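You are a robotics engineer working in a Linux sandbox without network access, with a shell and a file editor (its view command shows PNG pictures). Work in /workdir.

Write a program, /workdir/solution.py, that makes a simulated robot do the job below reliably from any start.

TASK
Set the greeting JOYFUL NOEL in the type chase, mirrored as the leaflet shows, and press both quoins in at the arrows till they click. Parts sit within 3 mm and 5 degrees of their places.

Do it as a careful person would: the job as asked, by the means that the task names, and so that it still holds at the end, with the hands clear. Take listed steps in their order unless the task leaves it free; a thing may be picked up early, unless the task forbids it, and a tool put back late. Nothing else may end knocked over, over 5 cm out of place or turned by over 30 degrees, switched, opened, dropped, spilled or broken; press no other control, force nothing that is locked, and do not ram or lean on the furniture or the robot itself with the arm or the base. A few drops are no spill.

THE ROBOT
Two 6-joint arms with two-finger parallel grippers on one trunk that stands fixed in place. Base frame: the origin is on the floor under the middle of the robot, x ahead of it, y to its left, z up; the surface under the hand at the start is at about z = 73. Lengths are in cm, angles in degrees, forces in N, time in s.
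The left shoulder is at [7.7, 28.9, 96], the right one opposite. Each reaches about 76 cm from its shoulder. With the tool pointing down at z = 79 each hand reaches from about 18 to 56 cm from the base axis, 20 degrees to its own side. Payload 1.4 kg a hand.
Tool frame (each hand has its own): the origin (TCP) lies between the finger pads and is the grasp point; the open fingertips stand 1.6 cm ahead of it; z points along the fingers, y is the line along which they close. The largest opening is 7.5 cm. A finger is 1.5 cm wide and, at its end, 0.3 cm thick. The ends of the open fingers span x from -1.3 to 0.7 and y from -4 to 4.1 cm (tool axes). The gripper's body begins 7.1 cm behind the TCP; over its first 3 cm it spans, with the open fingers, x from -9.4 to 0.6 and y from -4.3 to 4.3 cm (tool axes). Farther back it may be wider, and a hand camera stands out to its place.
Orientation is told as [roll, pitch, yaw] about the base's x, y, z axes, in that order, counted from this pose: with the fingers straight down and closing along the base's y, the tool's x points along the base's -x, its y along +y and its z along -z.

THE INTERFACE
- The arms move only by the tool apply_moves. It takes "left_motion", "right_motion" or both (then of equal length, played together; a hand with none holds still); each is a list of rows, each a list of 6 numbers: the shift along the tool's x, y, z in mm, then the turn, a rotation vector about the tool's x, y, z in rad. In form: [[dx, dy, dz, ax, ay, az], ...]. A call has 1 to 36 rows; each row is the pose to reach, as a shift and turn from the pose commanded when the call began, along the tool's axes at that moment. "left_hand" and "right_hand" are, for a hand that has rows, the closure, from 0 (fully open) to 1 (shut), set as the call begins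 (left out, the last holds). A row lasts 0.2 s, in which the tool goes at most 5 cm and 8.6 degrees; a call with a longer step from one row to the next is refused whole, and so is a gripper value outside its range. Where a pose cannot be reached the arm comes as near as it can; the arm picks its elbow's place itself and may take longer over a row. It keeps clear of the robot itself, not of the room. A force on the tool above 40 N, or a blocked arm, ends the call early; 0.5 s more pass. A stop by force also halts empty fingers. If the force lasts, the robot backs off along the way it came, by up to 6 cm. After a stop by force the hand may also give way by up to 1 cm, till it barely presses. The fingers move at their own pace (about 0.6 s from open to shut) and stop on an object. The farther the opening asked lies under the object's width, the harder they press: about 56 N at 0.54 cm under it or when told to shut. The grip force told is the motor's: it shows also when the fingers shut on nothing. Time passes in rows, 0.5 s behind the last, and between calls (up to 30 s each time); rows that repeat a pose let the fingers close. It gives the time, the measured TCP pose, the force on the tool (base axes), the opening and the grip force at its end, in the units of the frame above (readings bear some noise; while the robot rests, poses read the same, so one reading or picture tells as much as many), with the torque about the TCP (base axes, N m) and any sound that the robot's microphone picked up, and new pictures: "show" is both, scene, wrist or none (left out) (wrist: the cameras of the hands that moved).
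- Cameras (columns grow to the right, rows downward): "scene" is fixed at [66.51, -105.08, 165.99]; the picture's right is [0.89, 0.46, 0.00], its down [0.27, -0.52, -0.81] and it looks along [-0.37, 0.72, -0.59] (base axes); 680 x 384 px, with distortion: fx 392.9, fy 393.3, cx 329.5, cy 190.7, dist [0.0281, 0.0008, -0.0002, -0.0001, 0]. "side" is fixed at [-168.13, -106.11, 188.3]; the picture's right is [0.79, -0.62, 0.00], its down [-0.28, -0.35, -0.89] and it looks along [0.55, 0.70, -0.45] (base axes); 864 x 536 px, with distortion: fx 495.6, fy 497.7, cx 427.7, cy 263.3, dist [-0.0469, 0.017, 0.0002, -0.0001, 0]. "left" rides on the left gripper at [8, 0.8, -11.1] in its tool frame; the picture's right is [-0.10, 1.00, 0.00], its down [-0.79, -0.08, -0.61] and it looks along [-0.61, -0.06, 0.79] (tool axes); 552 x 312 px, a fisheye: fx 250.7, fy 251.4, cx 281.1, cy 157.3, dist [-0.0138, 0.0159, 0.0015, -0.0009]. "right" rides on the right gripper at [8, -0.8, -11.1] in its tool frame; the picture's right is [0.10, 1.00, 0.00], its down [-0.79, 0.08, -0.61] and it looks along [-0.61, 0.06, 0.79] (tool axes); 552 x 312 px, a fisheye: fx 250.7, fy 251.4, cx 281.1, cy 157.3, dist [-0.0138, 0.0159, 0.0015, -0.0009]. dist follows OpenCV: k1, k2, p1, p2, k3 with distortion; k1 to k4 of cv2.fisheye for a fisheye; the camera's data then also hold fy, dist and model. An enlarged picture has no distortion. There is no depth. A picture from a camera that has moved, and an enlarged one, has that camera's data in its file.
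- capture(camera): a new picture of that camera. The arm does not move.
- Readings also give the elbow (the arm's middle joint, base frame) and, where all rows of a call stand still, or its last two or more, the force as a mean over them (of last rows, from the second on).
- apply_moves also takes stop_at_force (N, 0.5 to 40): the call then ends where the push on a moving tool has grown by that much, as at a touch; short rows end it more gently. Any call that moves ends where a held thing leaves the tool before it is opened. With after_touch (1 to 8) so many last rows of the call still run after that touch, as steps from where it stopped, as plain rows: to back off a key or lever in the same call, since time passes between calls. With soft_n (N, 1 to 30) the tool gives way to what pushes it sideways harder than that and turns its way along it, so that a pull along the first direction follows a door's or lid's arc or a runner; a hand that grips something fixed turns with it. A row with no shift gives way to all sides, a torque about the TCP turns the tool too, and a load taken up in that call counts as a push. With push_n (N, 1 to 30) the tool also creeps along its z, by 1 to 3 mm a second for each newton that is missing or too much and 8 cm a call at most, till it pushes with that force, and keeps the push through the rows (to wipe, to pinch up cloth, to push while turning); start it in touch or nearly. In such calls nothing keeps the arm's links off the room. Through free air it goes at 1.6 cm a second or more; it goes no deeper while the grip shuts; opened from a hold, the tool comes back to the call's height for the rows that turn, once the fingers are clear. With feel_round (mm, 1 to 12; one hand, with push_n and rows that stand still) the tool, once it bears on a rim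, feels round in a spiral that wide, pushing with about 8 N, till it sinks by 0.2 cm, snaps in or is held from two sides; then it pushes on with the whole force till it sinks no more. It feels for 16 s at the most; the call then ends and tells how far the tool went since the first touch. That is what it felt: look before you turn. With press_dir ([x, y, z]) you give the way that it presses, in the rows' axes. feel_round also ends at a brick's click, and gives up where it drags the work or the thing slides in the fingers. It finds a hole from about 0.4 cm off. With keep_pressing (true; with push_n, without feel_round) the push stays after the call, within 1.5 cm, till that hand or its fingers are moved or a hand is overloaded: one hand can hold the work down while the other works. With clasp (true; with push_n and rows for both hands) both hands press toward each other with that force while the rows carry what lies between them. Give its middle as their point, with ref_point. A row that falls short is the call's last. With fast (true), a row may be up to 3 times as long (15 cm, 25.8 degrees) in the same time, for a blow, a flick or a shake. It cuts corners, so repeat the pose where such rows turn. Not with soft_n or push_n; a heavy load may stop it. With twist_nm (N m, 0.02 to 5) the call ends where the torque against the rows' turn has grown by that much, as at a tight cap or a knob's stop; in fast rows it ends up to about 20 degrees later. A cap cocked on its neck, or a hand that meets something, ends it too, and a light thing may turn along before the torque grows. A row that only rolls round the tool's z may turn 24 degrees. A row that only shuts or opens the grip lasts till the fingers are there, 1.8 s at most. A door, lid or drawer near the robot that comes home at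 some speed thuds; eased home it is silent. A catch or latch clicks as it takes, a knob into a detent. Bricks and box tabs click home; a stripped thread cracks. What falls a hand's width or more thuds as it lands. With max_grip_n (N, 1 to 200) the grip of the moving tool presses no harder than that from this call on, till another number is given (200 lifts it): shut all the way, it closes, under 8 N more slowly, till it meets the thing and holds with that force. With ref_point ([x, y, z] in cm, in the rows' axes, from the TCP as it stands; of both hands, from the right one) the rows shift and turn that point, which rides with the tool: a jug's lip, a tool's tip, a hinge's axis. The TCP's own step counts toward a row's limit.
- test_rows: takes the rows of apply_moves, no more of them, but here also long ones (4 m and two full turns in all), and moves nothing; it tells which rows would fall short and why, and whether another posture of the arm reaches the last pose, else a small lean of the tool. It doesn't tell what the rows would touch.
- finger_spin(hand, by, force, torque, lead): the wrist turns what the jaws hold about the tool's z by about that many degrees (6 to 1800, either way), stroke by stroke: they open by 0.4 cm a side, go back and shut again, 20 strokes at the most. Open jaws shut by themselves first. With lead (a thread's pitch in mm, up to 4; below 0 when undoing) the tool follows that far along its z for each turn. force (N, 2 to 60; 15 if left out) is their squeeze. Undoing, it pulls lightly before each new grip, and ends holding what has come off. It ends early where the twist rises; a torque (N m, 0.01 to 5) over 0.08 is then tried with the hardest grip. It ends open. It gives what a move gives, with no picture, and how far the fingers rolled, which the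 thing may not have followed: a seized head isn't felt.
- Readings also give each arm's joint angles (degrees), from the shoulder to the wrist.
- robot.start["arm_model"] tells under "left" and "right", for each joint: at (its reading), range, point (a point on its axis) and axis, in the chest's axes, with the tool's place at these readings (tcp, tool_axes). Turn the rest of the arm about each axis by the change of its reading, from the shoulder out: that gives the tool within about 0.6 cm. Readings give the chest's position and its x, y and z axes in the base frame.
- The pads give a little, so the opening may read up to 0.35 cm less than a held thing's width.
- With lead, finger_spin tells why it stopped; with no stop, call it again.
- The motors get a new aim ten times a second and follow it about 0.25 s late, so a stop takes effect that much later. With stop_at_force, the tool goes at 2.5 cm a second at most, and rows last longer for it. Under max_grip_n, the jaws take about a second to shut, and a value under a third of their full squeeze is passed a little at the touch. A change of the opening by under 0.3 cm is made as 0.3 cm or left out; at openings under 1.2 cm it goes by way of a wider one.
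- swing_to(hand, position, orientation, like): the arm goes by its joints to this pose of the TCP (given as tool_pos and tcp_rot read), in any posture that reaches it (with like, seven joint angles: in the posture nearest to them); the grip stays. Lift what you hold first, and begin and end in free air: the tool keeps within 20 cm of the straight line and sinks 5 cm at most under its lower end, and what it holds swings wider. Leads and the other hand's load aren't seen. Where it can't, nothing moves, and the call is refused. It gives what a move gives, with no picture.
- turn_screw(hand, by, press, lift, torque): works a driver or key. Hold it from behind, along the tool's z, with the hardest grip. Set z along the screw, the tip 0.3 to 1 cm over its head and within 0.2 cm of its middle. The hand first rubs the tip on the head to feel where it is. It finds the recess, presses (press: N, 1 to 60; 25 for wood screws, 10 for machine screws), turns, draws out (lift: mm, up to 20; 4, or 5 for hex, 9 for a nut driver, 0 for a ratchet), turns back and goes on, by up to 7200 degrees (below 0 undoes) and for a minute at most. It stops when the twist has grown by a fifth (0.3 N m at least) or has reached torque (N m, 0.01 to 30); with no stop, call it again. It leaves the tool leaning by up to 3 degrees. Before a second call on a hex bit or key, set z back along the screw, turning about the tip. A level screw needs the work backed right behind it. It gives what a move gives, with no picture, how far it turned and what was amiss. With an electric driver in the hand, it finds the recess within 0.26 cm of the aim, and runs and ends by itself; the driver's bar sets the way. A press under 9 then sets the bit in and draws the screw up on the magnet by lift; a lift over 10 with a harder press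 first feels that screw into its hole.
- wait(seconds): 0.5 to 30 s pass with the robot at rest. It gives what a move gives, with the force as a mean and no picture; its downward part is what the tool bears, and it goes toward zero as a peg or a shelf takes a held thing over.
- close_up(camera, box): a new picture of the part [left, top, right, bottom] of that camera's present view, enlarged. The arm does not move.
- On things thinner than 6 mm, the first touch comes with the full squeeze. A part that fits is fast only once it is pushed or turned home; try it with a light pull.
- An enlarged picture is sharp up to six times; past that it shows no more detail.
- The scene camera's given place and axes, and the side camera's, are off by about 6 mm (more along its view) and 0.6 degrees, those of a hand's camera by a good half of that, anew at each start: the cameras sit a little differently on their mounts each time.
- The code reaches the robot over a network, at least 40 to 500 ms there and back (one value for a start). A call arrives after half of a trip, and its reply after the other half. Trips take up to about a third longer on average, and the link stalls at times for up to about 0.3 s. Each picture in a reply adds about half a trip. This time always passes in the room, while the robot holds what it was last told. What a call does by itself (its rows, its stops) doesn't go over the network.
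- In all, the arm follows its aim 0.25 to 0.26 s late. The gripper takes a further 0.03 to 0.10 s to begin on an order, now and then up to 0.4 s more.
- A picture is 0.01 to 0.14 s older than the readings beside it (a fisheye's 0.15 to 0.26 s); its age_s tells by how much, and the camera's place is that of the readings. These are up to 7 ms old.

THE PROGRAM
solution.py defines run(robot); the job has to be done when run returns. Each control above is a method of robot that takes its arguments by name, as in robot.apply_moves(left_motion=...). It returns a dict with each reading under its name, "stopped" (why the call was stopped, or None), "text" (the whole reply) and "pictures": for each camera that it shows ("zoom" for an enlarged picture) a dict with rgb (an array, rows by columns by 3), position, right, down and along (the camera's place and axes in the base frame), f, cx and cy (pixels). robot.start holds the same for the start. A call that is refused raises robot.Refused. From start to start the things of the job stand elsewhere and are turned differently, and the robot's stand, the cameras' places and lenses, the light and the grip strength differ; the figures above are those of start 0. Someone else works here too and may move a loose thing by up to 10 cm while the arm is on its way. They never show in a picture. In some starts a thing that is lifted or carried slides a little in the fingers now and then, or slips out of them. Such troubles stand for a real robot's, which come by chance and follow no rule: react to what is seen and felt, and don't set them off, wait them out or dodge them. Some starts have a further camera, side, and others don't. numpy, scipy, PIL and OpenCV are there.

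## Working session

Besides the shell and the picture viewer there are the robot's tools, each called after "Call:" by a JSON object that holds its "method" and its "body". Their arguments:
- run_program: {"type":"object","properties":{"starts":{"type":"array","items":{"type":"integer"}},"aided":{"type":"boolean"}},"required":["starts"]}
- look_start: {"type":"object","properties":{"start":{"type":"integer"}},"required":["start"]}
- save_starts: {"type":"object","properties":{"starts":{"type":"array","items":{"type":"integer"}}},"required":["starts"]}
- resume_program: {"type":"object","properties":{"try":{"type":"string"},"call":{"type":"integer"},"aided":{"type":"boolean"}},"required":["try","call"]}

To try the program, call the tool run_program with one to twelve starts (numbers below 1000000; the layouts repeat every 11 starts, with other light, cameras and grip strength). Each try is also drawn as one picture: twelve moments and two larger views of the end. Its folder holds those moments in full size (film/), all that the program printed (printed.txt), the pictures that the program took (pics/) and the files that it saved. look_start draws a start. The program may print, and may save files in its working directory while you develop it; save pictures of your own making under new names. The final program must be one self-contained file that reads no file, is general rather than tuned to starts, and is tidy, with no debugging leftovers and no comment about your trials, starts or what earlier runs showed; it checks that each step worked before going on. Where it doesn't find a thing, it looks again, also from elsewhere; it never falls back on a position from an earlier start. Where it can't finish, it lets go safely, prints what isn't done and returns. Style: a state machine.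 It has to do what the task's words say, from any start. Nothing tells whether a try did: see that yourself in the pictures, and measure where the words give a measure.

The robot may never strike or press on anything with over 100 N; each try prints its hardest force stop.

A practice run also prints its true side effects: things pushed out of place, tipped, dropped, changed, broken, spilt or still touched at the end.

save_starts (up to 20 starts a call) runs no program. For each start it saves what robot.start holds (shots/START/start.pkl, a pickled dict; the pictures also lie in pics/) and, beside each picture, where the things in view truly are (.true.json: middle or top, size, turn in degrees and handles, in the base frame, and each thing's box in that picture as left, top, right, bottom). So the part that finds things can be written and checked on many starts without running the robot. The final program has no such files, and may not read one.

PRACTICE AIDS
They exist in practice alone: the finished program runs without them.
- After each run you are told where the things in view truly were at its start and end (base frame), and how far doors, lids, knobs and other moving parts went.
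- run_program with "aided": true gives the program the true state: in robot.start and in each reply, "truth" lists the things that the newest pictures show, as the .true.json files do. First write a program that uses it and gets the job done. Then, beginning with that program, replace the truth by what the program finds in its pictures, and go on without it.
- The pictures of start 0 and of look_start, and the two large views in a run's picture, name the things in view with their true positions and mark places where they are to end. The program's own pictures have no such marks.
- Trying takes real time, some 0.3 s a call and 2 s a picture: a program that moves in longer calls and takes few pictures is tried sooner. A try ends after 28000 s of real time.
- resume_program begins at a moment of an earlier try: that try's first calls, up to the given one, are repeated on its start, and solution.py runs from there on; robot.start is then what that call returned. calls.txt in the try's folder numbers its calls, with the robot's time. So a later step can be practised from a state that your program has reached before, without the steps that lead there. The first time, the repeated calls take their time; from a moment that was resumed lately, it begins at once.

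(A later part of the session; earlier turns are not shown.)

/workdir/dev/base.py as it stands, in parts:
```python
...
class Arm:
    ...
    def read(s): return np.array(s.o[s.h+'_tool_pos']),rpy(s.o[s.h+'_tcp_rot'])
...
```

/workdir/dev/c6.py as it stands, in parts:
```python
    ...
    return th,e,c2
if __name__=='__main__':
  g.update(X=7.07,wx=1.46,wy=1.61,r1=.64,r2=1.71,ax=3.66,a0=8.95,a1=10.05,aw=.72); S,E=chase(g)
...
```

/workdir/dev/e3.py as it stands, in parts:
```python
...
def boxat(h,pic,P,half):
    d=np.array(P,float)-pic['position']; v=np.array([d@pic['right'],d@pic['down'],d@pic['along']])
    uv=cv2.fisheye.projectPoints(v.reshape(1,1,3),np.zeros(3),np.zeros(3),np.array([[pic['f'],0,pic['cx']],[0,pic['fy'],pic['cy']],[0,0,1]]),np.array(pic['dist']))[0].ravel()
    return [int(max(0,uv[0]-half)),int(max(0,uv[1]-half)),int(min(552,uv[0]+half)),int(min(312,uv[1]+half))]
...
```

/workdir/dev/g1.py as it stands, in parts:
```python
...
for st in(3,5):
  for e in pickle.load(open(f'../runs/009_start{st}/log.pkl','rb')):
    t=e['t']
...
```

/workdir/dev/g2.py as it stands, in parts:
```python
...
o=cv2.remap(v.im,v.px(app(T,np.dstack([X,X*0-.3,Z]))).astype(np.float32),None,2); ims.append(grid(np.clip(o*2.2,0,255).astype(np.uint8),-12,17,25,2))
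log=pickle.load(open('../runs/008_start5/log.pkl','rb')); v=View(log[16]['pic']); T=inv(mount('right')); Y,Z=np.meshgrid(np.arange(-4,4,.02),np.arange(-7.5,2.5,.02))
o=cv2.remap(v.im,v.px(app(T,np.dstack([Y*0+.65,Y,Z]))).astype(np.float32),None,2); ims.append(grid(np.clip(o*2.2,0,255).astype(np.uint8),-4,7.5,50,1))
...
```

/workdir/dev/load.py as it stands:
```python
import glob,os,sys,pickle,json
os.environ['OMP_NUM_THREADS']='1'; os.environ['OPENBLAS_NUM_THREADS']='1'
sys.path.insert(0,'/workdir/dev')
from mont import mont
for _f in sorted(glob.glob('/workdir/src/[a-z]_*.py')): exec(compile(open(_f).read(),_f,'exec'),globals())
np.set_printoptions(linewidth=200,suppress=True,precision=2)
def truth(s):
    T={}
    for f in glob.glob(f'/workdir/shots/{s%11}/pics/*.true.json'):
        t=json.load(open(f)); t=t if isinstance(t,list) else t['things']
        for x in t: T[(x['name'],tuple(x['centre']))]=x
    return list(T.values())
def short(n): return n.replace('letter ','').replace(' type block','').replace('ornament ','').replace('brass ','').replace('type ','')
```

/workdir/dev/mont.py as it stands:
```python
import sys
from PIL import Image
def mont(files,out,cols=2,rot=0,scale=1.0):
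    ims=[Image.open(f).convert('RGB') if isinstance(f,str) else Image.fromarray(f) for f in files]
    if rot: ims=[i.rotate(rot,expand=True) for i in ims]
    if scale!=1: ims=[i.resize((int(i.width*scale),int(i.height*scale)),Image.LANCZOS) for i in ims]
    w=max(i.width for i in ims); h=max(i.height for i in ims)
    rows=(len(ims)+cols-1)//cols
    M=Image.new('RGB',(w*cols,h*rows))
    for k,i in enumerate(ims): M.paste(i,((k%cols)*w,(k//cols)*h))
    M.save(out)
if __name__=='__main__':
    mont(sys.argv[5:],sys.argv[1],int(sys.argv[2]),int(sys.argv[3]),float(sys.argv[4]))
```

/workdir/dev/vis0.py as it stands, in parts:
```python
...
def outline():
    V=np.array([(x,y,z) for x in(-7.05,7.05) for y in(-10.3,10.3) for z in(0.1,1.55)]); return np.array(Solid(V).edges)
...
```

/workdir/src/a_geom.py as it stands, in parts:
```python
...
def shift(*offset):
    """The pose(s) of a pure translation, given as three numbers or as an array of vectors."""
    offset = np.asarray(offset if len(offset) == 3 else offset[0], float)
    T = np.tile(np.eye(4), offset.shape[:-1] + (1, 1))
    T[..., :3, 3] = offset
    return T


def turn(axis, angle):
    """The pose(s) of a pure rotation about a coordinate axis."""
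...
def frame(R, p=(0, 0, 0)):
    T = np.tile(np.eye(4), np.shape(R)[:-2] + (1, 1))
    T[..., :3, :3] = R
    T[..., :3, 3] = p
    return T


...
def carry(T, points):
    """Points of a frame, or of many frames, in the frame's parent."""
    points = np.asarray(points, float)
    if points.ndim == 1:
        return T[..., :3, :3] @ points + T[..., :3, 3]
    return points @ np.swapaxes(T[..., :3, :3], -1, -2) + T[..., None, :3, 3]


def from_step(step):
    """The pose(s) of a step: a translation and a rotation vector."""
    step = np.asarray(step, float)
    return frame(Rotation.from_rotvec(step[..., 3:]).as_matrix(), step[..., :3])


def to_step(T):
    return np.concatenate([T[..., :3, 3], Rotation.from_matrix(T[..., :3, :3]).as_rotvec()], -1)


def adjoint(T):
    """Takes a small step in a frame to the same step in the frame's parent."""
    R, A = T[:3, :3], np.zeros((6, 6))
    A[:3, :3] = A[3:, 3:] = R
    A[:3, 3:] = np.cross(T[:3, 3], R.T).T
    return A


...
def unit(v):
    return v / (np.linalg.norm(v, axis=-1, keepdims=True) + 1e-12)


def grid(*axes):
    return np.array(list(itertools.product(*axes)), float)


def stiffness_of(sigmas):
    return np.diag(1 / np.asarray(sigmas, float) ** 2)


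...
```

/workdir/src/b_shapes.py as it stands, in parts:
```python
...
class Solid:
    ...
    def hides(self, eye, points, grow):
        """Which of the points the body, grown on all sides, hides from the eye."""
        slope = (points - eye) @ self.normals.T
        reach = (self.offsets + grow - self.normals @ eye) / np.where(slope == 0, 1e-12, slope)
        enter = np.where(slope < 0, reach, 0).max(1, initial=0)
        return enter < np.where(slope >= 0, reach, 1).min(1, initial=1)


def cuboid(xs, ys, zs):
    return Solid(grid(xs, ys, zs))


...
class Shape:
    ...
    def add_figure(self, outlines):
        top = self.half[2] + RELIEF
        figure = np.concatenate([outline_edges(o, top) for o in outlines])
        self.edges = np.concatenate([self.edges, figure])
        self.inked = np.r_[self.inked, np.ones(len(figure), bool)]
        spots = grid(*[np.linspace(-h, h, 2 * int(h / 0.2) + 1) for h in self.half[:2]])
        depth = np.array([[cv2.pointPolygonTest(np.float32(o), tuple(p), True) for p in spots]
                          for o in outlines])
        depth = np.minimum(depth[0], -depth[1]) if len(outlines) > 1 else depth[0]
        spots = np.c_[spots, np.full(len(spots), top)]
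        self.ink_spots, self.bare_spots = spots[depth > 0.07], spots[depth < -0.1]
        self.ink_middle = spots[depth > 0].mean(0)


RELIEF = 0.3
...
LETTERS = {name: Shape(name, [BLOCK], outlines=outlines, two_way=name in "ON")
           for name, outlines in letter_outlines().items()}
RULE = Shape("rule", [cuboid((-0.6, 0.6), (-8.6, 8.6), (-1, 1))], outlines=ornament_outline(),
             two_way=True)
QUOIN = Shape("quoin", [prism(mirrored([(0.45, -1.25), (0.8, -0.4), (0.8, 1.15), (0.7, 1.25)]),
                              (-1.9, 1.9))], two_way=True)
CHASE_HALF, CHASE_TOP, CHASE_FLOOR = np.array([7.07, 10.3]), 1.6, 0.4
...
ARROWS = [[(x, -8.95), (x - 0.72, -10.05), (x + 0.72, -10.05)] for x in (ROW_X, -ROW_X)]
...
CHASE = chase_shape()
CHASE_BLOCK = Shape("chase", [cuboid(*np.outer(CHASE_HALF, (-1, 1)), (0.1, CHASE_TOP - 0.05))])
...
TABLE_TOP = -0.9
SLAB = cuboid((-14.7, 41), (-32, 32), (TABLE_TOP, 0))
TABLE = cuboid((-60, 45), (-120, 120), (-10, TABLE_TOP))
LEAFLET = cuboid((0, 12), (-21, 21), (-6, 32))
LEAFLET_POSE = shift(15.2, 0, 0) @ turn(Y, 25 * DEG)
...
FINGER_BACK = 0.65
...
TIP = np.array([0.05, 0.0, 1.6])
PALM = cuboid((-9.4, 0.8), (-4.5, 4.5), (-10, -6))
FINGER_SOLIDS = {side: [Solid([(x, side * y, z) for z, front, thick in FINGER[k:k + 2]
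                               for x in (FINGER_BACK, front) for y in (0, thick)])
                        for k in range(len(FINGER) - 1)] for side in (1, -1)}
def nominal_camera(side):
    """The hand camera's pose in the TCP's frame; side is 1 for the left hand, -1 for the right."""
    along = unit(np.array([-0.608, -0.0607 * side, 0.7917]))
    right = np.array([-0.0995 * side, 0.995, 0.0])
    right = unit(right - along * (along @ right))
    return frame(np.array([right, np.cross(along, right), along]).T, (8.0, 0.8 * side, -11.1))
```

View /workdir/dev/m.png

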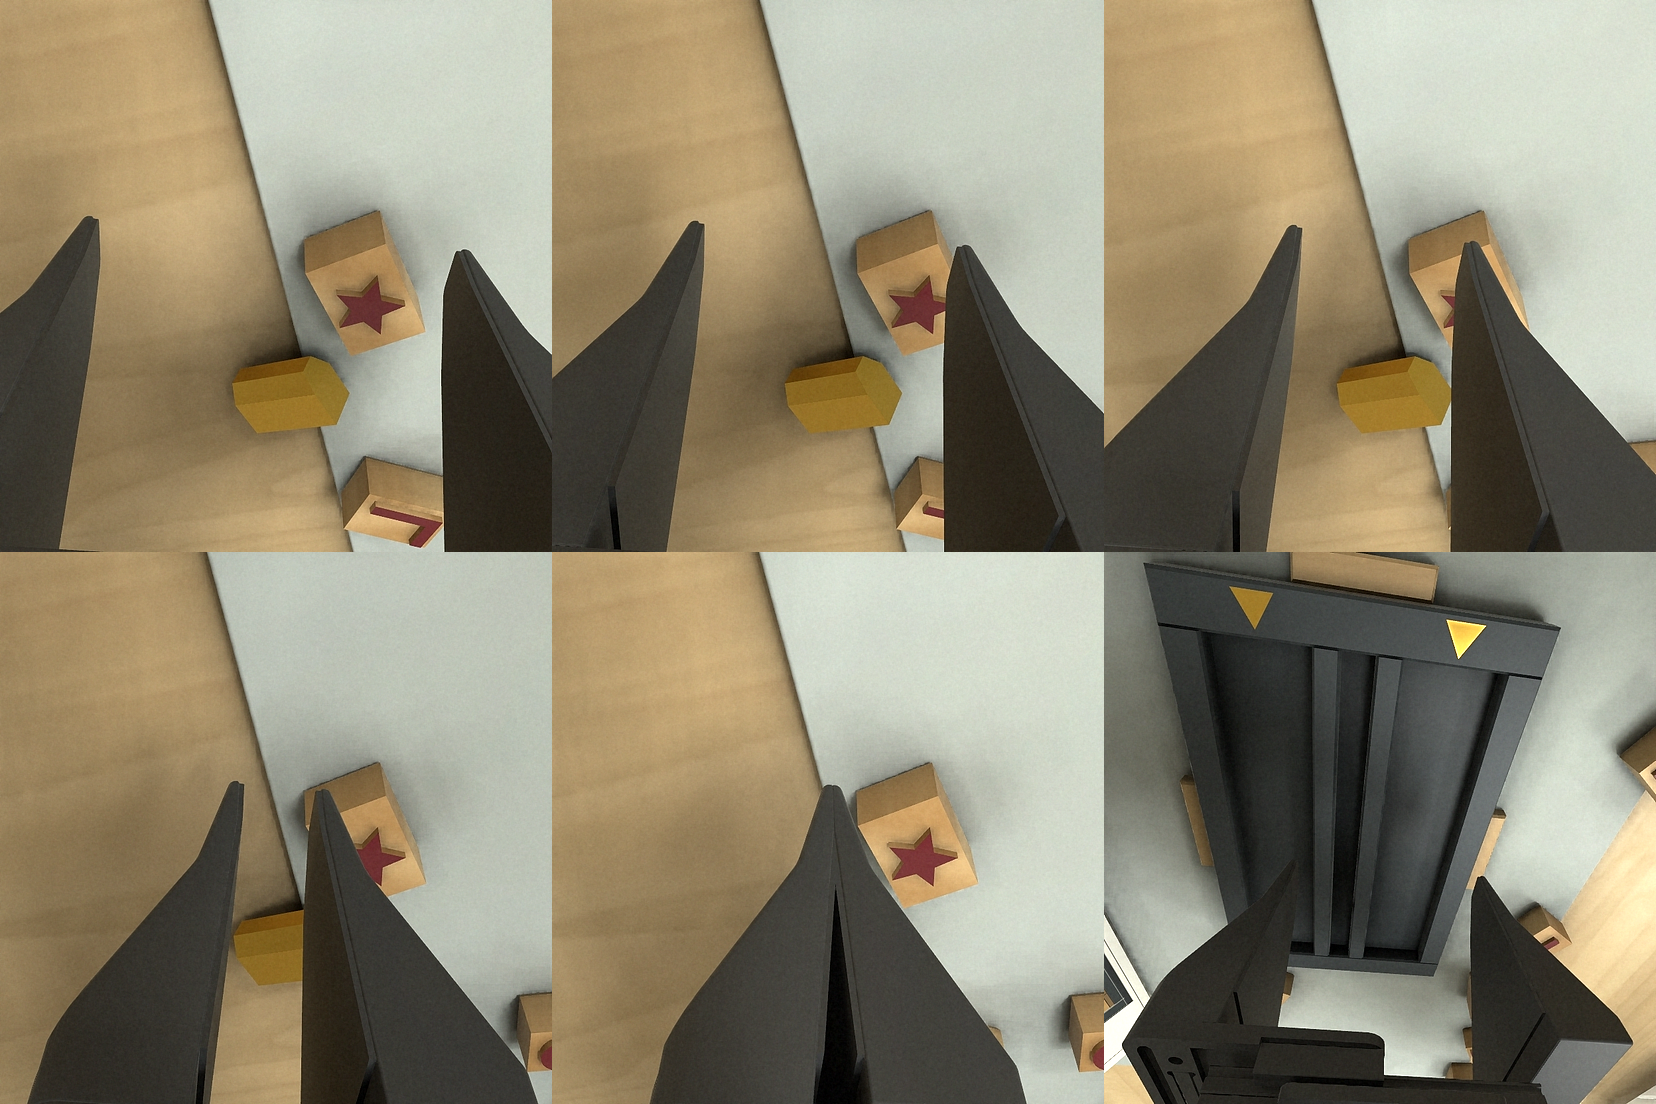

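```bash
cd /workdir; cat > src/c_vision.py <<'E'

# -------------------------------------------------------------------------------------- vision

INK_LEVEL, BRASS_LEVEL = 0.17, 0.42
Body = namedtuple("Body", "solid pose")
Marks = namedtuple("Marks", "points pixels normals inked outline in_view")
Fit = namedtuple("Fit", "shape pose score information in_view")


def hand_bodies(opening):
    """The gripper's solids in the TCP's frame."""
    return [Body(PALM, np.eye(4))] + [Body(solid, shift(0, side * opening / 2, 0))
                                      for side in (1, -1) for solid in FINGER_SOLIDS[side]]


def moved(T, bodies):
    return [Body(body.solid, T @ body.pose) for body in bodies]


class View:
    """An enlarged picture of a hand camera, with the camera's pose and the hand in its frame."""

    def __init__(self, picture, eye, hand):
        self.eye, self.hand = eye, hand
        self.focal, self.centre = picture["f"], np.array([picture["cx"], picture["cy"]])
        self.colour = cv2.GaussianBlur(picture["rgb"].astype(np.float32), (0, 0), 1.0)
        self.size = np.array(self.colour.shape[1::-1])
        red, green, blue = cv2.split(self.colour)
        self.grey = (red + green + blue) / 3
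        self.redness = red - 2 * green + blue
        self.ink = self.redness / (self.grey + 10)
        self.brass = np.log((green + 4) ** 2 / ((blue + 4) * (red + 4)))

    def pixels(self, points):
        seen = (points - self.eye[:3, 3]) @ self.eye[:3, :3]
        return seen[..., :2] / np.maximum(seen[..., 2:], 1e-3) * self.focal + self.centre

    def point_at(self, pixels, height):
        """Where the rays through the pixels come down to that height."""
        flat = (np.asarray(pixels, float) - self.centre) / self.focal
        ray = flat @ self.eye[:3, :2].T + self.eye[:3, 2]
        reach = (height - self.eye[Z, 3]) / np.minimum(ray[..., Z], -0.05)
        return self.eye[:3, 3] + ray * np.expand_dims(reach, -1)

    def inside(self, pixels, border=4):
        return ((pixels > border) & (pixels < self.size - 1 - border)).all(-1)

    def shows(self, points, bodies=()):
        """Which of the points are in the picture and behind neither the hand nor these bodies."""
        shown = self.inside(self.pixels(points))
        for grow, group in ((0.15, moved(self.eye, self.hand)), (-0.02, bodies)):
            for solid, pose in group:
                local = inv(pose)
                shown[shown] = ~solid.hides(carry(local, self.eye[:3, 3]),
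                                            carry(local, points[shown]), grow)
        return shown


def sample(channel, pixels):
    where = np.asarray(pixels, np.float32)
    values = cv2.remap(channel, where.reshape(-1, where.shape[-2], 2), None, cv2.INTER_LINEAR,
                       borderMode=cv2.BORDER_REPLICATE)
    return values.reshape(where.shape[:-1] + channel.shape[2:])


def edge_marks(view, shape, pose, bodies, spacing=5):
    """Evenly spaced points on the shape's edges that should show, with their outward normals."""
    a, b, face, other_face = np.moveaxis(shape.edges, 1, 0)
    to_eye = carry(inv(pose), view.eye[:3, 3]) - (a + b) / 2
    front, other_front = (to_eye * face).sum(1) > 0, (to_eye * other_face).sum(1) > 0
    length = np.linalg.norm(np.cross(b - a, to_eye), axis=1) / (to_eye ** 2).sum(1) * view.focal
    count = np.where(np.where(shape.inked, front, front | other_front),
                     np.minimum(length / spacing + 0.6, 200), 0).astype(int)
    edge = np.repeat(np.arange(len(count)), count)
    along = (np.arange(len(edge)) - np.repeat(np.cumsum(count) - count, count) + 0.5) / count[edge]
    points = a[edge] + (b - a)[edge] * along[:, None]
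    own = [Body(solid, pose) for solid in shape.solids] if len(shape.solids) > 1 else []
    shown = view.shows(carry(pose, points), own + list(bodies))
    edge, points = edge[shown], points[shown]
    pixels = view.pixels(carry(pose, points))
    tangent = unit(view.pixels(carry(pose, points + 0.01 * unit(b - a)[edge])) - pixels)
    normals = tangent[:, ::-1] * (-1, 1)
    outward = view.pixels(carry(pose, points + 0.01 * unit(face + other_face)[edge])) - pixels
    normals *= np.where((normals * outward).sum(1) < 0, -1, 1)[:, None]
    return Marks(points, pixels, normals, shape.inked[edge], (front != other_front)[edge],
                 shown.sum() / max(len(shown), 1))


def find_edges(view, marks, radius, dark):
    """The offsets and contrasts of the three clearest edges across each mark."""
    steps = np.arange(-radius - 1, radius + 2.0)
    across = marks.pixels[:, None] + marks.normals[:, None] * steps[:, None]
    tangent = (marks.normals[:, ::-1] * (1, -1))[:, None]
    profile = sum(sample(view.colour, across + k * tangent) for k in (-1.5, 0, 1.5)) / 3
    change = (profile[:, 2:] - profile[:, :-2]) / 2
    slope = np.linalg.norm(change, axis=2)
    slope[marks.inked] = np.maximum(change[marks.inked] @ (-1, 2, -1), 0)
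    if dark:
        slope[change.sum(2) < 0] = 0
    peaks = np.zeros_like(slope)
    middle = slope[:, 1:-1]
    peaks[:, 1:-1] = middle * ((middle >= slope[:, :-2]) & (middle > slope[:, 2:]))
    best = np.clip(np.argsort(-peaks, axis=1)[:, :3], 1, slope.shape[1] - 2)
    before, peak, after = (np.take_along_axis(slope, best + k, 1) for k in (-1, 0, 1))
    fraction = np.clip((before - after) / (2 * (before - 2 * peak + after) - 1e-9), -0.5, 0.5)
    contrast = np.take_along_axis(peaks / (profile[:, 1:-1].mean(2) + 20), best, 1)
    return steps[1:-1][best] + fraction, contrast


def edge_jacobian(view, pose, marks):
    """How far each mark moves along its normal for a step of the shape in its own frame."""
    T = inv(view.eye) @ pose
    seen = carry(T, marks.points)
    depth = seen[:, 2:]
    inward = -(marks.normals * seen[:, :2] / depth).sum(1)
    gradient = (np.c_[marks.normals, inward] * view.focal / depth) @ T[:3, :3]
    return np.c_[gradient, np.cross(marks.points, gradient)]


def fit_pose(view, shape, guess, radii, bodies=(), doubt=(2, 2, 2, 0.4, 0.4, 0.4), dark=False):
    """Draws a shape onto the picture's edges, looking less far from it at each pass. The doubt
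    is how far the guess may be off, along and about the work frame's axes."""
    axes = adjoint(frame(guess[:3, :3]))
    prior, pose = axes.T @ stiffness_of(doubt) @ axes, guess
    for radius in radii:
        marks = edge_marks(view, shape, pose, bodies)
        if len(marks.points) < 12:
            return Fit(shape, pose, 0.0, np.zeros((6, 6)), 0.0)
        offsets, contrast = find_edges(view, marks, radius, dark)
        clear = np.minimum(contrast, 0.3 if dark else 0.06) * (contrast > 0.01)
        for k in range(4):
            gone = ((view.pixels(carry(pose, marks.points)) - marks.pixels) * marks.normals).sum(1)
            misses = offsets - gone[:, None]
            nearness = 1 / (1 + (misses / max(radius / 1.5 / (1 + k), 0.8)) ** 2)
            pick = (np.arange(len(misses)), (clear * nearness ** (0.25 if dark else 1)).argmax(1))
            weight = np.minimum(clear[pick] / 0.04, 1) * nearness[pick] ** 2
            weight *= np.where(marks.outline, 1, 0.5)
            J = edge_jacobian(view, pose, marks)
            information = J.T @ (J * weight[:, None])
            pull = J.T @ (weight * misses[pick]) - prior @ to_step(inv(guess) @ pose)
            pose = pose @ from_step(np.linalg.solve(information + prior, pull))
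    matched = (np.abs(misses[pick]) < 1) & (clear[pick] > 0)
    score = np.mean([matched[kind].mean() for kind in (marks.inked, ~marks.inked) if kind.any()])
    return Fit(shape, pose, score, information, marks.in_view)


def colour_match(view, shape, pose, bodies):
    """How well ink or brass lies where the shape has it and only there, from 0 to 1."""
    if shape.printed:
        channel, level = view.ink, INK_LEVEL
        spots = [carry(pose, s) for s in (shape.ink_spots, shape.bare_spots)]
        within, without = [view.pixels(s[view.shows(s, bodies)]) for s in spots]
    else:
        channel, level = view.brass, BRASS_LEVEL
        marks = edge_marks(view, shape, pose, bodies)
        within, without = [(marks.pixels + k * marks.normals)[marks.outline] for k in (-3, 3)]
    if min(len(within), len(without)) < 8:
        return 0.0
    return max((sample(channel, within) > level).mean() - (sample(channel, without) > level).mean(), 0)


def fit_part(view, shape, guess, bodies=(), reach=0.4, doubt=(2, 2, 0.6, 0.3, 0.3, 0.4)):
    """Fits a part that is within about that reach of the guess, and scores edges and colour."""
    radius = reach * view.focal / np.linalg.norm(guess[:3, 3] - view.eye[:3, 3])
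    radii = np.geomspace(max(radius, 4), 3, 3 if radius < 8 else 5).round().astype(int)
    fit = fit_pose(view, shape, guess, radii, bodies, doubt)
    return fit._replace(score=fit.score * colour_match(view, shape, fit.pose, bodies))


def ground_height(points):
    over_slab = (np.abs(points[..., :2] - SLAB.middle[:2]) < SLAB.half[:2]).all(-1)
    return np.where(over_slab, 0.0, TABLE_TOP)


def lowest_point(shape, poses):
    return carry(poses, shape.corners)[..., Z].min(-1)


def attitudes(rests, yaw_step=10):
    """A thing on each of these faces in every direction, level or leaning, and which are level."""
    leans = [np.eye(4)] + [turn(Z, a) @ turn(X, 21 * DEG) @ turn(Z, -a)
                           for a in np.arange(0, 360, 60) * DEG]
    yaws = turn(Z, np.arange(0, 360, yaw_step) * DEG)
    poses = np.concatenate([lean @ yaws @ rest for lean in leans for rest in rests])
    return poses, np.arange(len(poses)) < len(poses) // len(leans)


UPRIGHT, ON_SIDES, ON_ENDS = np.eye(4), turn(Y, [90 * DEG, -90 * DEG]), turn(X, [90 * DEG, -90 * DEG])
BLOCK_ATTITUDES = attitudes([UPRIGHT, *ON_SIDES, *ON_ENDS])
QUOIN_ATTITUDES = attitudes([UPRIGHT, ON_SIDES[0], ON_ENDS[0], turn(Y, np.pi)])


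def seated(view, shape, choice, anchor, pixel):
    """The attitudes, each set on the ground with the shape's anchor point on the pixel's ray."""
    poses, level = choice
    ground = np.where(level, ground_height(view.point_at(pixel, 1.2)), TABLE_TOP)
    arm = carry(poses, anchor)
    height = ground - lowest_point(shape, poses) + arm[:, Z]
    return shift(view.point_at(pixel, height) - arm) @ poses


def distinct_best(poses, scores, count):
    """The best poses, leaving out those that are turned nearly like a better one."""
    chosen, scores = [], scores.copy()
    while len(chosen) < count and len(scores) and scores.max() > -np.inf:
        chosen.append(poses[scores.argmax()])
        scores[(poses[:, :3, :3] * chosen[-1][:3, :3]).sum((1, 2)) > 1 + 2 * np.cos(25 * DEG)] = -np.inf
    return chosen


def ink_scores(view, shape, poses, every):
    within, without = [np.clip(sample(view.ink, view.pixels(carry(poses, s[::every]))) / INK_LEVEL - 0.5,
                               0, 1).mean(1) for s in (shape.ink_spots, shape.bare_spots)]
    return within - without


def letter_guesses(view, blob, shapes):
    ranked = []
    for shape in shapes:
        poses = seated(view, shape, BLOCK_ATTITUDES, shape.ink_middle, blob.mean(0))
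        to_eye = view.eye[:3, 3] - carry(poses, shape.ink_middle)
        facing = (unit(to_eye) * poses[:, :3, Z]).sum(1)
        depth = -to_eye @ view.eye[:3, Z]
        area = shape.ink_area * facing * view.focal ** 2 * np.linalg.norm(to_eye, axis=1) / depth ** 3
        misfit = np.abs(np.log(np.maximum(area, 1) / len(blob)))
        keep = (facing > 0.22) & (misfit < 0.6)
        if keep.any():
            scores = ink_scores(view, shape, poses[keep], 2) - 0.3 * misfit[keep]
            ranked.append((scores.max(), shape, distinct_best(poses[keep], scores, 3)))
    ranked.sort(key=lambda entry: -entry[0])
    return [(shape, pose) for score, shape, poses in ranked[:3] for pose in poses
            if score > max(0.3, ranked[0][0] - 0.15)]


def rule_guesses(view, blob):
    points = view.point_at(blob, 2.0)[:, :2]
    points -= points.mean(0)
    way = np.linalg.eigh(points.T @ points)[1][:, 1]
    if np.ptp(points @ way) < 5:
        return []
    yaws = np.arctan2(-way[X], way[Y]) + np.array([-1.5, 0, 1.5]) * DEG
    yaw, slope, roll = grid(yaws, np.array([0, -5, 5]) * DEG, np.array([0, -25, 25, -90, 90]) * DEG).T
    choice = turn(Z, yaw) @ turn(X, slope) @ turn(Y, roll), (slope == 0) & (abs(roll) != 25 * DEG)
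    poses = np.concatenate([seated(view, RULE, choice, RULE.ink_middle + (0, y, 0), blob.mean(0))
                            for y in np.arange(-6, 6.1, 0.25)])
    poses = poses[(unit(view.eye[:3, 3] - poses[:, :3, 3]) * poses[:, :3, Z]).sum(1) > 0.22]
    scores = ink_scores(view, RULE, poses, 1) if len(poses) else np.zeros(0)
    return [(RULE, pose) for pose in distinct_best(poses, scores, 4)]


def quoin_guesses(view, blob):
    angles = np.arange(0, 360, 15) * DEG
    ways = np.array([np.cos(angles), np.sin(angles)])
    poses = seated(view, QUOIN, QUOIN_ATTITUDES, np.zeros(3), blob.mean(0))
    misfit = (view.pixels(carry(poses, QUOIN.corners)) @ ways).max(1) - (blob @ ways).max(0)
    misfit -= misfit @ ways.T @ ways * 2 / len(angles)
    scores = -np.abs(misfit).mean(1) / np.sqrt(len(blob)) + 0.01 * QUOIN_ATTITUDES[1]
    return [(QUOIN, pose) for pose in distinct_best(poses, scores, 10) if scores.max() > -0.08]


def blobs(view, mask, least):
    """The pixels of each patch of the mask that is at least that many square cm on the bench."""
    count, labels, stats, middles = cv2.connectedComponentsWithStats(np.uint8(mask))
    for label in range(1, count):
        point = view.point_at(middles[label], 2.0)
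        size = stats[label, cv2.CC_STAT_AREA] * (np.linalg.norm(point - view.eye[:3, 3]) / view.focal) ** 2
        on_bench = (np.abs(point - TABLE.middle) < TABLE.half)[:2].all()
        if stats[label, cv2.CC_STAT_AREA] > 60 and least < size < 60 and on_bench:
            if view.shows(point[None], [Body(LEAFLET, LEAFLET_POSE)])[0]:
                yield point, np.argwhere(labels == label)[:, ::-1].astype(float)


def find_parts(view, wanted=lambda point: True):
    """The best fit for every patch of ink or brass that lies at a wanted place."""
    choices = [rule_guesses(view, blob) or letter_guesses(view, blob, LETTERS.values())
               for point, blob in blobs(view, view.ink > INK_LEVEL, 0.5) if wanted(point)]
    choices += [quoin_guesses(view, blob)
                for point, blob in blobs(view, view.brass > BRASS_LEVEL, 2.5) if wanted(point)]
    fits = [max((fit_part(view, shape, pose) for shape, pose in guesses), key=lambda fit: fit.score)
            for guesses in choices if guesses]
    return [fit for fit in fits if fit.score > 0.3]


def fit_chase(view, guess, bodies=(), radii=(9, 6, 4, 3)):
    return fit_pose(view, CHASE, guess, radii, bodies, doubt=(3, 3, 3, 0.2, 0.2, 0.2))


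def catch_chase(view, guess, bodies=(), spread=6 * DEG):
    """Fits the chase in a view whose camera may be turned by the spread from where it is thought."""
    marks = edge_marks(view, CHASE_BLOCK, guess, bodies, spacing=10)
    if marks.outline.sum() < 20:
        return Fit(CHASE, guess, 0.0, np.zeros((6, 6)), 0.0)
    points, normals = carry(guess, marks.points[marks.outline]), marks.normals[marks.outline]
    angles = np.linspace(-spread, spread, 19)
    turns = view.eye @ frame(Rotation.from_rotvec(grid(angles, angles, angles[::3])).as_matrix())
    turns = turns @ inv(view.eye)
    pixels = view.pixels(carry(turns, points))
    light = cv2.GaussianBlur(np.log(view.grey + 8), (0, 0), 2)
    step = sample(light, pixels + 7 * normals) - sample(light, pixels - 7 * normals)
    guess = turns[np.clip(step, -0.3, 0.8).sum(1).argmax()] @ guess
    rough = fit_pose(view, CHASE_BLOCK, guess, (18, 12, 8, 5), bodies, (1, 1, 1, 0.05, 0.05, 0.05), True)
    return max((fit_chase(view, pose, bodies) for pose in (rough.pose, guess)), key=lambda f: f.score)


def arrows_show(view, chase):
    middles = carry(chase, np.c_[np.mean(ARROWS, axis=1), [CHASE_TOP] * 2])
    beside = carry(chase, np.c_[np.mean(ARROWS, axis=1) * (0.5, 1), [CHASE_TOP] * 2])
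    blue = view.colour[..., 2] + 4
    warmth = np.log((view.colour[..., 0] + 4) / blue)
    return (sample(warmth, view.pixels(middles)) - sample(warmth, view.pixels(beside))).max() > 0.4


def search_chase(view):
    """Looks for a dark frame of the chase's size anywhere on the bench; None if there is none."""
    cell, light = 0.5, np.log(view.grey + 8)
    xs, ys = np.arange(-40, 30, cell), np.arange(-50, 50, cell)
    plane = np.stack(np.meshgrid(xs, ys, [CHASE_TOP / 2], indexing="ij"), -1)[:, :, 0]
    shown = view.shows(plane.reshape(-1, 3)).reshape(plane.shape[:2])
    if not shown.any():
        return None
    plan = sample(light, view.pixels(plane))
    plan = np.float32(np.clip(plan - np.median(plan[shown]), -0.8, 0.1) + 0.35) * shown
    inner, outer = [cv2.boxFilter(plan, -1, tuple(np.int32(2 * half[::-1] / cell) | 1), normalize=False)
                    for half in (CHASE_HALF, CHASE_HALF + 2.5)]
    likeness, fits = outer - 2 * inner, []
    for _ in range(3):
        i, j = np.unravel_index(likeness.argmax(), likeness.shape)
        likeness[np.hypot(*np.moveaxis(plane[..., :2] - (xs[i], ys[j]), -1, 0)) < 5] = -np.inf
        fits += [catch_chase(view, shift(xs[i], ys[j], 0) @ turn(Z, yaw * DEG)) for yaw in (0, -10, 10)]
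    best = max(fits, key=lambda fit: fit.score * min(fit.in_view, 0.5))
    return best if best.score > 0.55 and arrows_show(view, best.pose) else None


def locate_camera(view, mount, opening):
    """Corrects the camera's place on the hand from the fingertips; None where they aren't clear."""
    tips = np.array([(FINGER_BACK, side * (opening / 2 + 0.09), TIP[Z]) for side in (1, -1)])
    camera = View.__new__(View)
    camera.__dict__.update(view.__dict__, eye=mount)
    found = []
    for tip in tips:
        u, v = camera.pixels(tip).astype(int)
        root = camera.pixels(tip + (-0.5, 0.5 * np.sign(tip[Y]), -4.5)).clip(0, view.size - 1).astype(int)
        behind = np.median(view.grey[max(v - 90, 0):max(v - 50, 1), max(u - 40, 0):u + 40])
        labels = cv2.connectedComponents(np.uint8(view.grey < (behind + view.grey[root[1], root[0]]) / 2))[1]
        finger = np.argwhere(labels == labels[root[1], root[0]])[:, ::-1]
        finger = finger[np.abs(finger[:, 0] - u) < 80]
        if not len(finger):
            return None
        top = finger[:, 1].min()
        found.append((finger[finger[:, 1] <= top + 3, 0].mean(), top - 0.5))
    doubt, step = np.r_[[0.5] * 3, [0.4 * DEG] * 3], np.zeros(6)

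    def misses(step):
        camera.eye = mount @ from_step(step)
        return (camera.pixels(tips) - found).ravel()

    for _ in range(3):
        J = np.array([(misses(step + 1e-4 * e) - misses(step)) / 1e-4 for e in np.eye(6)]).T
        step -= np.linalg.solve(J.T @ J + stiffness_of(doubt), J.T @ misses(step) + step / doubt ** 2)
    plausible = np.abs(misses(step)).max() < 3 and np.abs(step / doubt).max() < 3.5
    return mount @ from_step(step) if plausible else None
E
python - <<'E'
import re
p='/workdir/src/b_shapes.py'; s=open(p).read()
s=s.replace("        self.ink_middle = spots[depth > 0].mean(0)\n","        self.ink_middle = spots[depth > 0].mean(0)\n        self.ink_area = sum(cv2.contourArea(np.float32(o), oriented=True) for o in outlines)\n")
s=s.replace("TABLE = cuboid((-60, 45), (-120, 120), (-10, TABLE_TOP))","TABLE = cuboid((-42, 30), (-70, 70), (-10, TABLE_TOP))")
open(p,'w').write(s)
E
cat > dev/t1.py <<'E'
exec(open('/workdir/dev/load.py').read())
import time
print({n:round(s.ink_area,2) for n,s in LETTERS.items()},RULE.ink_area,len(RULE.ink_spots),len(RULE.bare_spots))
def cam(p): return frame(Rotation.from_matrix(np.array([p['right'],p['down'],p['along']]).T).as_matrix(),p['position'])
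def draw(v,fits,k=1.8):
    im=np.clip(v.colour*k,0,255).astype(np.uint8)
    for f in fits:
        for u in edge_marks(v,f.shape,f.pose,(),3).pixels: im[int(round(u[1])),int(round(u[0]))]=(0,255,0)
        u=v.pixels(f.pose[:3,3]); cv2.putText(im,'%s %.2f'%(f.shape.name,f.score),(int(u[0]),int(u[1])),0,.5,(255,255,0),1)
    return im
if __name__=='__main__':
  L=pickle.load(open('runs/008_start5/log.pkl','rb'))
  for e in L[12:16]:
    m=nominal_camera(-1); v=View(e['pic'],m,[]); r=locate_camera(v,m,e['mv']['right_grip_width'])
    print(None if r is None else (to_step(inv(m)@r)*[10,10,10,57,57,57], r[:3,3]))
  ims=[]
  for st in (3,5):
    C=[t for t in truth(st) if 'chase' in t['name']][0]['centre']; W=shift(-C[0],-C[1],-73.9)
    for e in pickle.load(open(f'runs/009_start{st}/log.pkl','rb')):
        side=1 if e['h']=='left' else -1
        v=View(e['pic'],W@cam(e['pic']),moved(inv(nominal_camera(side)),hand_bodies(7.5))); P=carry(W,e['t']['centre'])
        t=time.time(); F=find_parts(v,lambda p:np.linalg.norm((p-P)[:2])<(8 if 'rule' in e['t']['name'] else 3.5))
        print(st,short(e['t']['name']),e['t']['yaw'],e['t']['tilt'],'|',[(f.shape.name,round(f.score,2),round(np.degrees(np.arctan2(f.pose[1,0],f.pose[0,0]))),round(np.degrees(np.arccos(f.pose[2,2]))),(f.pose[:3,3]-P).round(1).tolist()) for f in F],'%.2f'%(time.time()-t))
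        if short(e['t']['name']) in('quoin','rule'): ims.append(draw(v,F))
  mont(ims[:12],'dev/m.png',4,0,.8)
E
rm -f dev/m.png; python dev/t1.py
```

```text
{'L': 2.36, 'E': 3.7, 'F': 2.95, 'U': 3.3, 'J': 2.36, 'O': 3.4, 'Y': 2.33, 'N': 4.29, 'star': 1.79} 4.424999729543934 79 316
None
None
None
None
3 e -31.0 0 | [('E', np.float64(0.97), -30, 6, [-0.1, -2.2, 0.7])] 0.07
3 e -31.0 0 | [('E', np.float64(0.98), -30, 5, [-0.3, -2.4, 1.2])] 0.06
3 e -31.0 0 | [('E', np.float64(0.39), -27, 10, [0.2, -2.5, 0.2])] 0.06
3 y -9.0 0 | [('Y', np.float64(0.85), -9, 4, [-0.3, -2.2, 0.8])] 0.06
3 y -9.0 0 | [('Y', np.float64(0.79), -8, 5, [0.4, -0.8, 0.5])] 0.07
3 y -9.0 0 | [('Y', np.float64(0.79), -8, 6, [0.4, -1.6, 1.2])] 0.07
3 j -82.0 0 | [('J', np.float64(0.9), -81, 4, [0.3, 0.8, 0.3])] 0.06
3 j -82.0 0 | [('J', np.float64(0.61), -82, 8, [0.5, -1.2, 0.9])] 0.06
3 j -82.0 0 | [('J', np.float64(0.71), -81, 6, [0.9, -0.1, 0.6])] 0.07
3 rule -90.0 0 | [('rule', np.float64(0.9), 1, 4, [0.4, 0.8, 0.4]), ('L', np.float64(0.75), -174, 5, [4.7, 2.3, 0.5])] 0.13
3 rule -90.0 0 | [('rule', np.float64(0.87), 1, 5, [0.9, 0.2, 0.9]), ('L', np.float64(0.68), -169, 13, [5.2, 2.0, 0.4])] 0.11
3 rule -90.0 0 | [('rule', np.float64(0.37), 3, 16, [4.0, -1.1, -1.4]), ('star', np.float64(0.4), -123, 15, [2.4, 4.0, -0.6]), ('star', np.float64(0.31), 101, 21, [1.9, 7.1, -0.3])] 0.14
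3 l -176.0 0 | [('L', np.float64(0.69), -175, 4, [1.2, -1.2, 1.1])] 0.06
3 l -176.0 0 | [('L', np.float64(0.82), -174, 8, [0.8, -0.7, 1.3])] 0.07
3 l -176.0 0 | [('rule', np.float64(0.58), 1, 6, [-3.6, -1.1, 1.0]), ('L', np.float64(0.37), 174, 18, [3.6, -1.4, -0.4])] 0.18
3 n 111.0 0 | [('N', np.float64(0.98), 112, 4, [0.6, -0.6, -0.2])] 0.06
3 n 111.0 0 | [('N', np.float64(0.98), -67, 5, [0.7, -0.1, 0.7])] 0.06
3 n 111.0 0 | [('N', np.float64(0.83), -68, 4, [0.7, 0.3, 0.7])] 0.06
3 star 168.0 23 | [('star', np.float64(1.0), 169, 23, [0.4, -0.5, 1.3])] 0.06
3 star 168.0 23 | [('star', np.float64(0.57), -116, 25, [1.2, 0.7, 0.1])] 0.11
3 star 168.0 23 | [('star', np.float64(0.43), -46, 23, [2.4, 0.9, 0.1])] 0.07
3 l 104.0 0 | [('L', np.float64(0.97), 101, 2, [-0.2, -0.4, -0.7])] 0.07
3 l 104.0 0 | [('L', np.float64(0.98), 101, 3, [-0.4, -0.2, -0.7])] 0.07
3 l 104.0 0 | [('L', np.float64(0.85), 102, 4, [-0.5, 0.4, -0.6])] 0.07
3 quoin 170.0 90 | [('quoin', np.float64(0.65), -73, 86, [0.2, -0.5, -0.9])] 0.13
3 quoin 170.0 90 | [('quoin', np.float64(0.44), -27, 157, [0.3, -0.4, -0.3])] 0.15
3 quoin 170.0 90 | [('quoin', np.float64(0.38), 143, 96, [0.2, 0.0, -0.5])] 0.13
3 f -71.0 0 | [('F', np.float64(0.89), -73, 5, [-0.1, -0.3, -0.7])] 0.06
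3 f -71.0 0 | [('F', np.float64(0.76), -73, 4, [0.0, 0.2, -0.5])] 0.16
3 f -71.0 0 | [('F', np.float64(0.97), -74, 3, [-0.0, 0.0, -0.7])] 0.17
3 o 48.0 0 | [('O', np.float64(0.86), -134, 3, [-0.2, -0.4, 0.2])] 0.11
3 o 48.0 0 | [('O', np.float64(0.87), -135, 3, [-0.5, -0.3, -0.5])] 0.11
3 o 48.0 0 | [('O', np.float64(0.88), 45, 1, [0.5, -0.5, -0.9])] 0.12
3 o 30.0 0 | [('O', np.float64(0.89), -152, 4, [0.1, -0.1, -0.2])] 0.11
3 o 30.0 0 | [('O', np.float64(0.88), 27, 3, [0.3, -0.5, -0.6])] 0.12
3 o 30.0 0 | [('O', np.float64(0.77), -152, 3, [-0.2, 0.1, -0.5])] 0.12
3 quoin 58.0 90 | [] 0.12
3 quoin 58.0 90 | [('quoin', np.float64(0.46), -137, 80, [0.1, 0.4, -0.8])] 0.13
3 quoin 58.0 90 | [('quoin', np.float64(0.31), -133, 156, [-0.1, -0.1, -0.4])] 0.14
3 star -43.0 0 | [('star', np.float64(0.62), 98, 4, [0.2, -0.7, -0.8])] 0.06
3 star -43.0 0 | [('star', np.float64(0.66), 98, 4, [-0.1, -0.6, -0.5])] 0.11
3 star -43.0 0 | [('star', np.float64(0.4), 30, 10, [1.1, -0.9, -1.1])] 0.07
3 u 36.0 0 | [('U', np.float64(0.78), 34, 3, [0.7, -0.1, -0.6])] 0.11
3 u 36.0 0 | [('U', np.float64(0.78), 34, 3, [0.6, 0.2, -0.6])] 0.12
3 u 36.0 0 | [('U', np.float64(0.75), 35, 3, [0.4, -0.0, -0.7])] 0.07
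5 e 13.0 0 | [('E', np.float64(0.64), 16, 10, [-0.3, -1.6, -0.6])] 0.07
5 e 13.0 0 | [('E', np.float64(0.99), 14, 4, [0.5, -1.4, -0.3])] 0.07
5 e 13.0 0 | [('E', np.float64(0.57), 8, 11, [-0.5, -2.3, 0.2])] 0.06
5 rule 62.0 0 | [('rule', np.float64(1.0), -27, 5, [0.5, -1.1, 0.2])] 0.05
5 rule 62.0 0 | [('rule', np.float64(0.94), -27, 6, [0.4, -1.1, 0.3])] 0.07
5 rule 62.0 0 | [] 0.00
5 j -154.0 0 | [('J', np.float64(0.92), -153, 5, [-0.5, -1.9, -0.2])] 0.07
5 j -154.0 0 | [('J', np.float64(0.89), -153, 5, [0.4, -1.5, -0.3])] 0.07
5 j -154.0 0 | [('J', np.float64(0.86), -152, 5, [0.1, -1.5, -0.3])] 0.07
5 n -177.0 0 | [('N', np.float64(0.99), -175, 4, [0.6, 0.5, -0.4])] 0.06
5 n -177.0 0 | [('N', np.float64(0.95), -176, 5, [0.7, -0.3, -0.2])] 0.07
5 n -177.0 0 | [('N', np.float64(0.91), 4, 5, [0.7, -0.6, 0.4])] 0.06
5 star -86.0 0 | [('star', np.float64(0.49), -15, 23, [0.3, -0.8, -0.5])] 0.06
5 star -86.0 0 | [('star', np.float64(0.46), -157, 17, [0.7, -1.8, -0.8])] 0.07
5 star -86.0 0 | [('star', np.float64(0.39), -100, 18, [1.1, -0.0, 0.0])] 0.10
5 quoin -90.0 83 | [] 0.14
5 quoin -90.0 83 | [('quoin', np.float64(0.3), 67, 79, [0.5, -1.3, -0.3])] 0.14
5 quoin -90.0 83 | [('quoin', np.float64(0.32), 30, 29, [0.3, 0.5, 0.1])] 0.14
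5 o -96.0 0 | [('O', np.float64(0.89), 82, 2, [0.6, -0.9, -0.9])] 0.11
5 o -96.0 0 | [('O', np.float64(0.9), 83, 2, [-0.3, 0.6, -0.6])] 0.11
5 o -96.0 0 | [('O', np.float64(0.77), 84, 4, [1.6, -0.4, -0.2])] 0.11
5 l 148.0 0 | [('L', np.float64(1.0), 146, 3, [0.7, -1.2, 0.0])] 0.06
5 l 148.0 0 | [('L', np.float64(0.57), 151, 6, [1.9, 0.6, -0.3])] 0.07
5 l 148.0 0 | [('L', np.float64(0.45), 149, 10, [4.0, 1.0, -0.9])] 0.07
5 star -77.0 0 | [('star', np.float64(0.6), 137, 1, [0.5, -1.2, -0.5])] 0.06
5 star -77.0 0 | [('star', np.float64(0.52), -7, 5, [0.5, -0.9, -0.1])] 0.06
5 star -77.0 0 | [('star', np.float64(0.58), 66, 4, [1.5, -0.6, -0.2])] 0.07
5 u -4.0 0 | [('U', np.float64(0.95), -5, 3, [0.7, -1.1, -0.0])] 0.11
5 u -4.0 0 | [('U', np.float64(0.97), -5, 3, [0.8, -0.9, 0.0])] 0.07
5 u -4.0 0 | [('U', np.float64(0.84), -4, 4, [1.7, 0.6, 0.3])] 0.07
5 o -5.0 0 | [('O', np.float64(0.85), 174, 2, [0.5, -1.0, -0.7])] 0.11
5 o -5.0 0 | [('O', np.float64(0.88), 174, 2, [-0.5, 1.0, -1.0])] 0.12
5 o -5.0 0 | [('U', np.float64(0.6), -6, 3, [-0.0, 0.6, -0.4])] 0.11
5 quoin 165.0 90 | [('quoin', np.float64(0.59), -21, 81, [0.8, -0.9, 0.3])] 0.14
5 quoin 165.0 90 | [('quoin', np.float64(0.34), -29, 154, [1.3, -0.4, 0.5])] 0.14
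5 quoin 165.0 90 | [('quoin', np.float64(0.6), -5, 84, [2.0, 0.3, 0.1])] 0.14
5 l 82.0 0 | [('L', np.float64(0.92), 81, 3, [-0.5, 0.9, -1.0])] 0.06
5 l 82.0 0 | [('L', np.float64(0.49), 79, 9, [0.4, 0.6, -0.1])] 0.07
5 l 82.0 0 | [('L', np.float64(0.79), 81, 2, [0.4, 1.2, -0.2])] 0.08
5 f 58.0 0 | [('F', np.float64(1.0), 57, 2, [0.7, 0.1, -0.8])] 0.10
5 f 58.0 0 | [('F', np.float64(0.96), 57, 3, [0.9, 1.2, -0.5])] 0.11
5 f 58.0 0 | [('F', np.float64(0.82), 58, 3, [0.2, 1.7, -0.5])] 0.12
5 y -34.0 0 | [('Y', np.float64(0.82), -35, 2, [-1.2, 0.6, -1.0])] 0.06
5 y -34.0 0 | [('Y', np.float64(0.82), -35, 3, [-0.6, 1.5, -0.8])] 0.07
5 y -34.0 0 | [('Y', np.float64(0.82), -34, 3, [0.5, 1.7, 0.3])] 0.07
```

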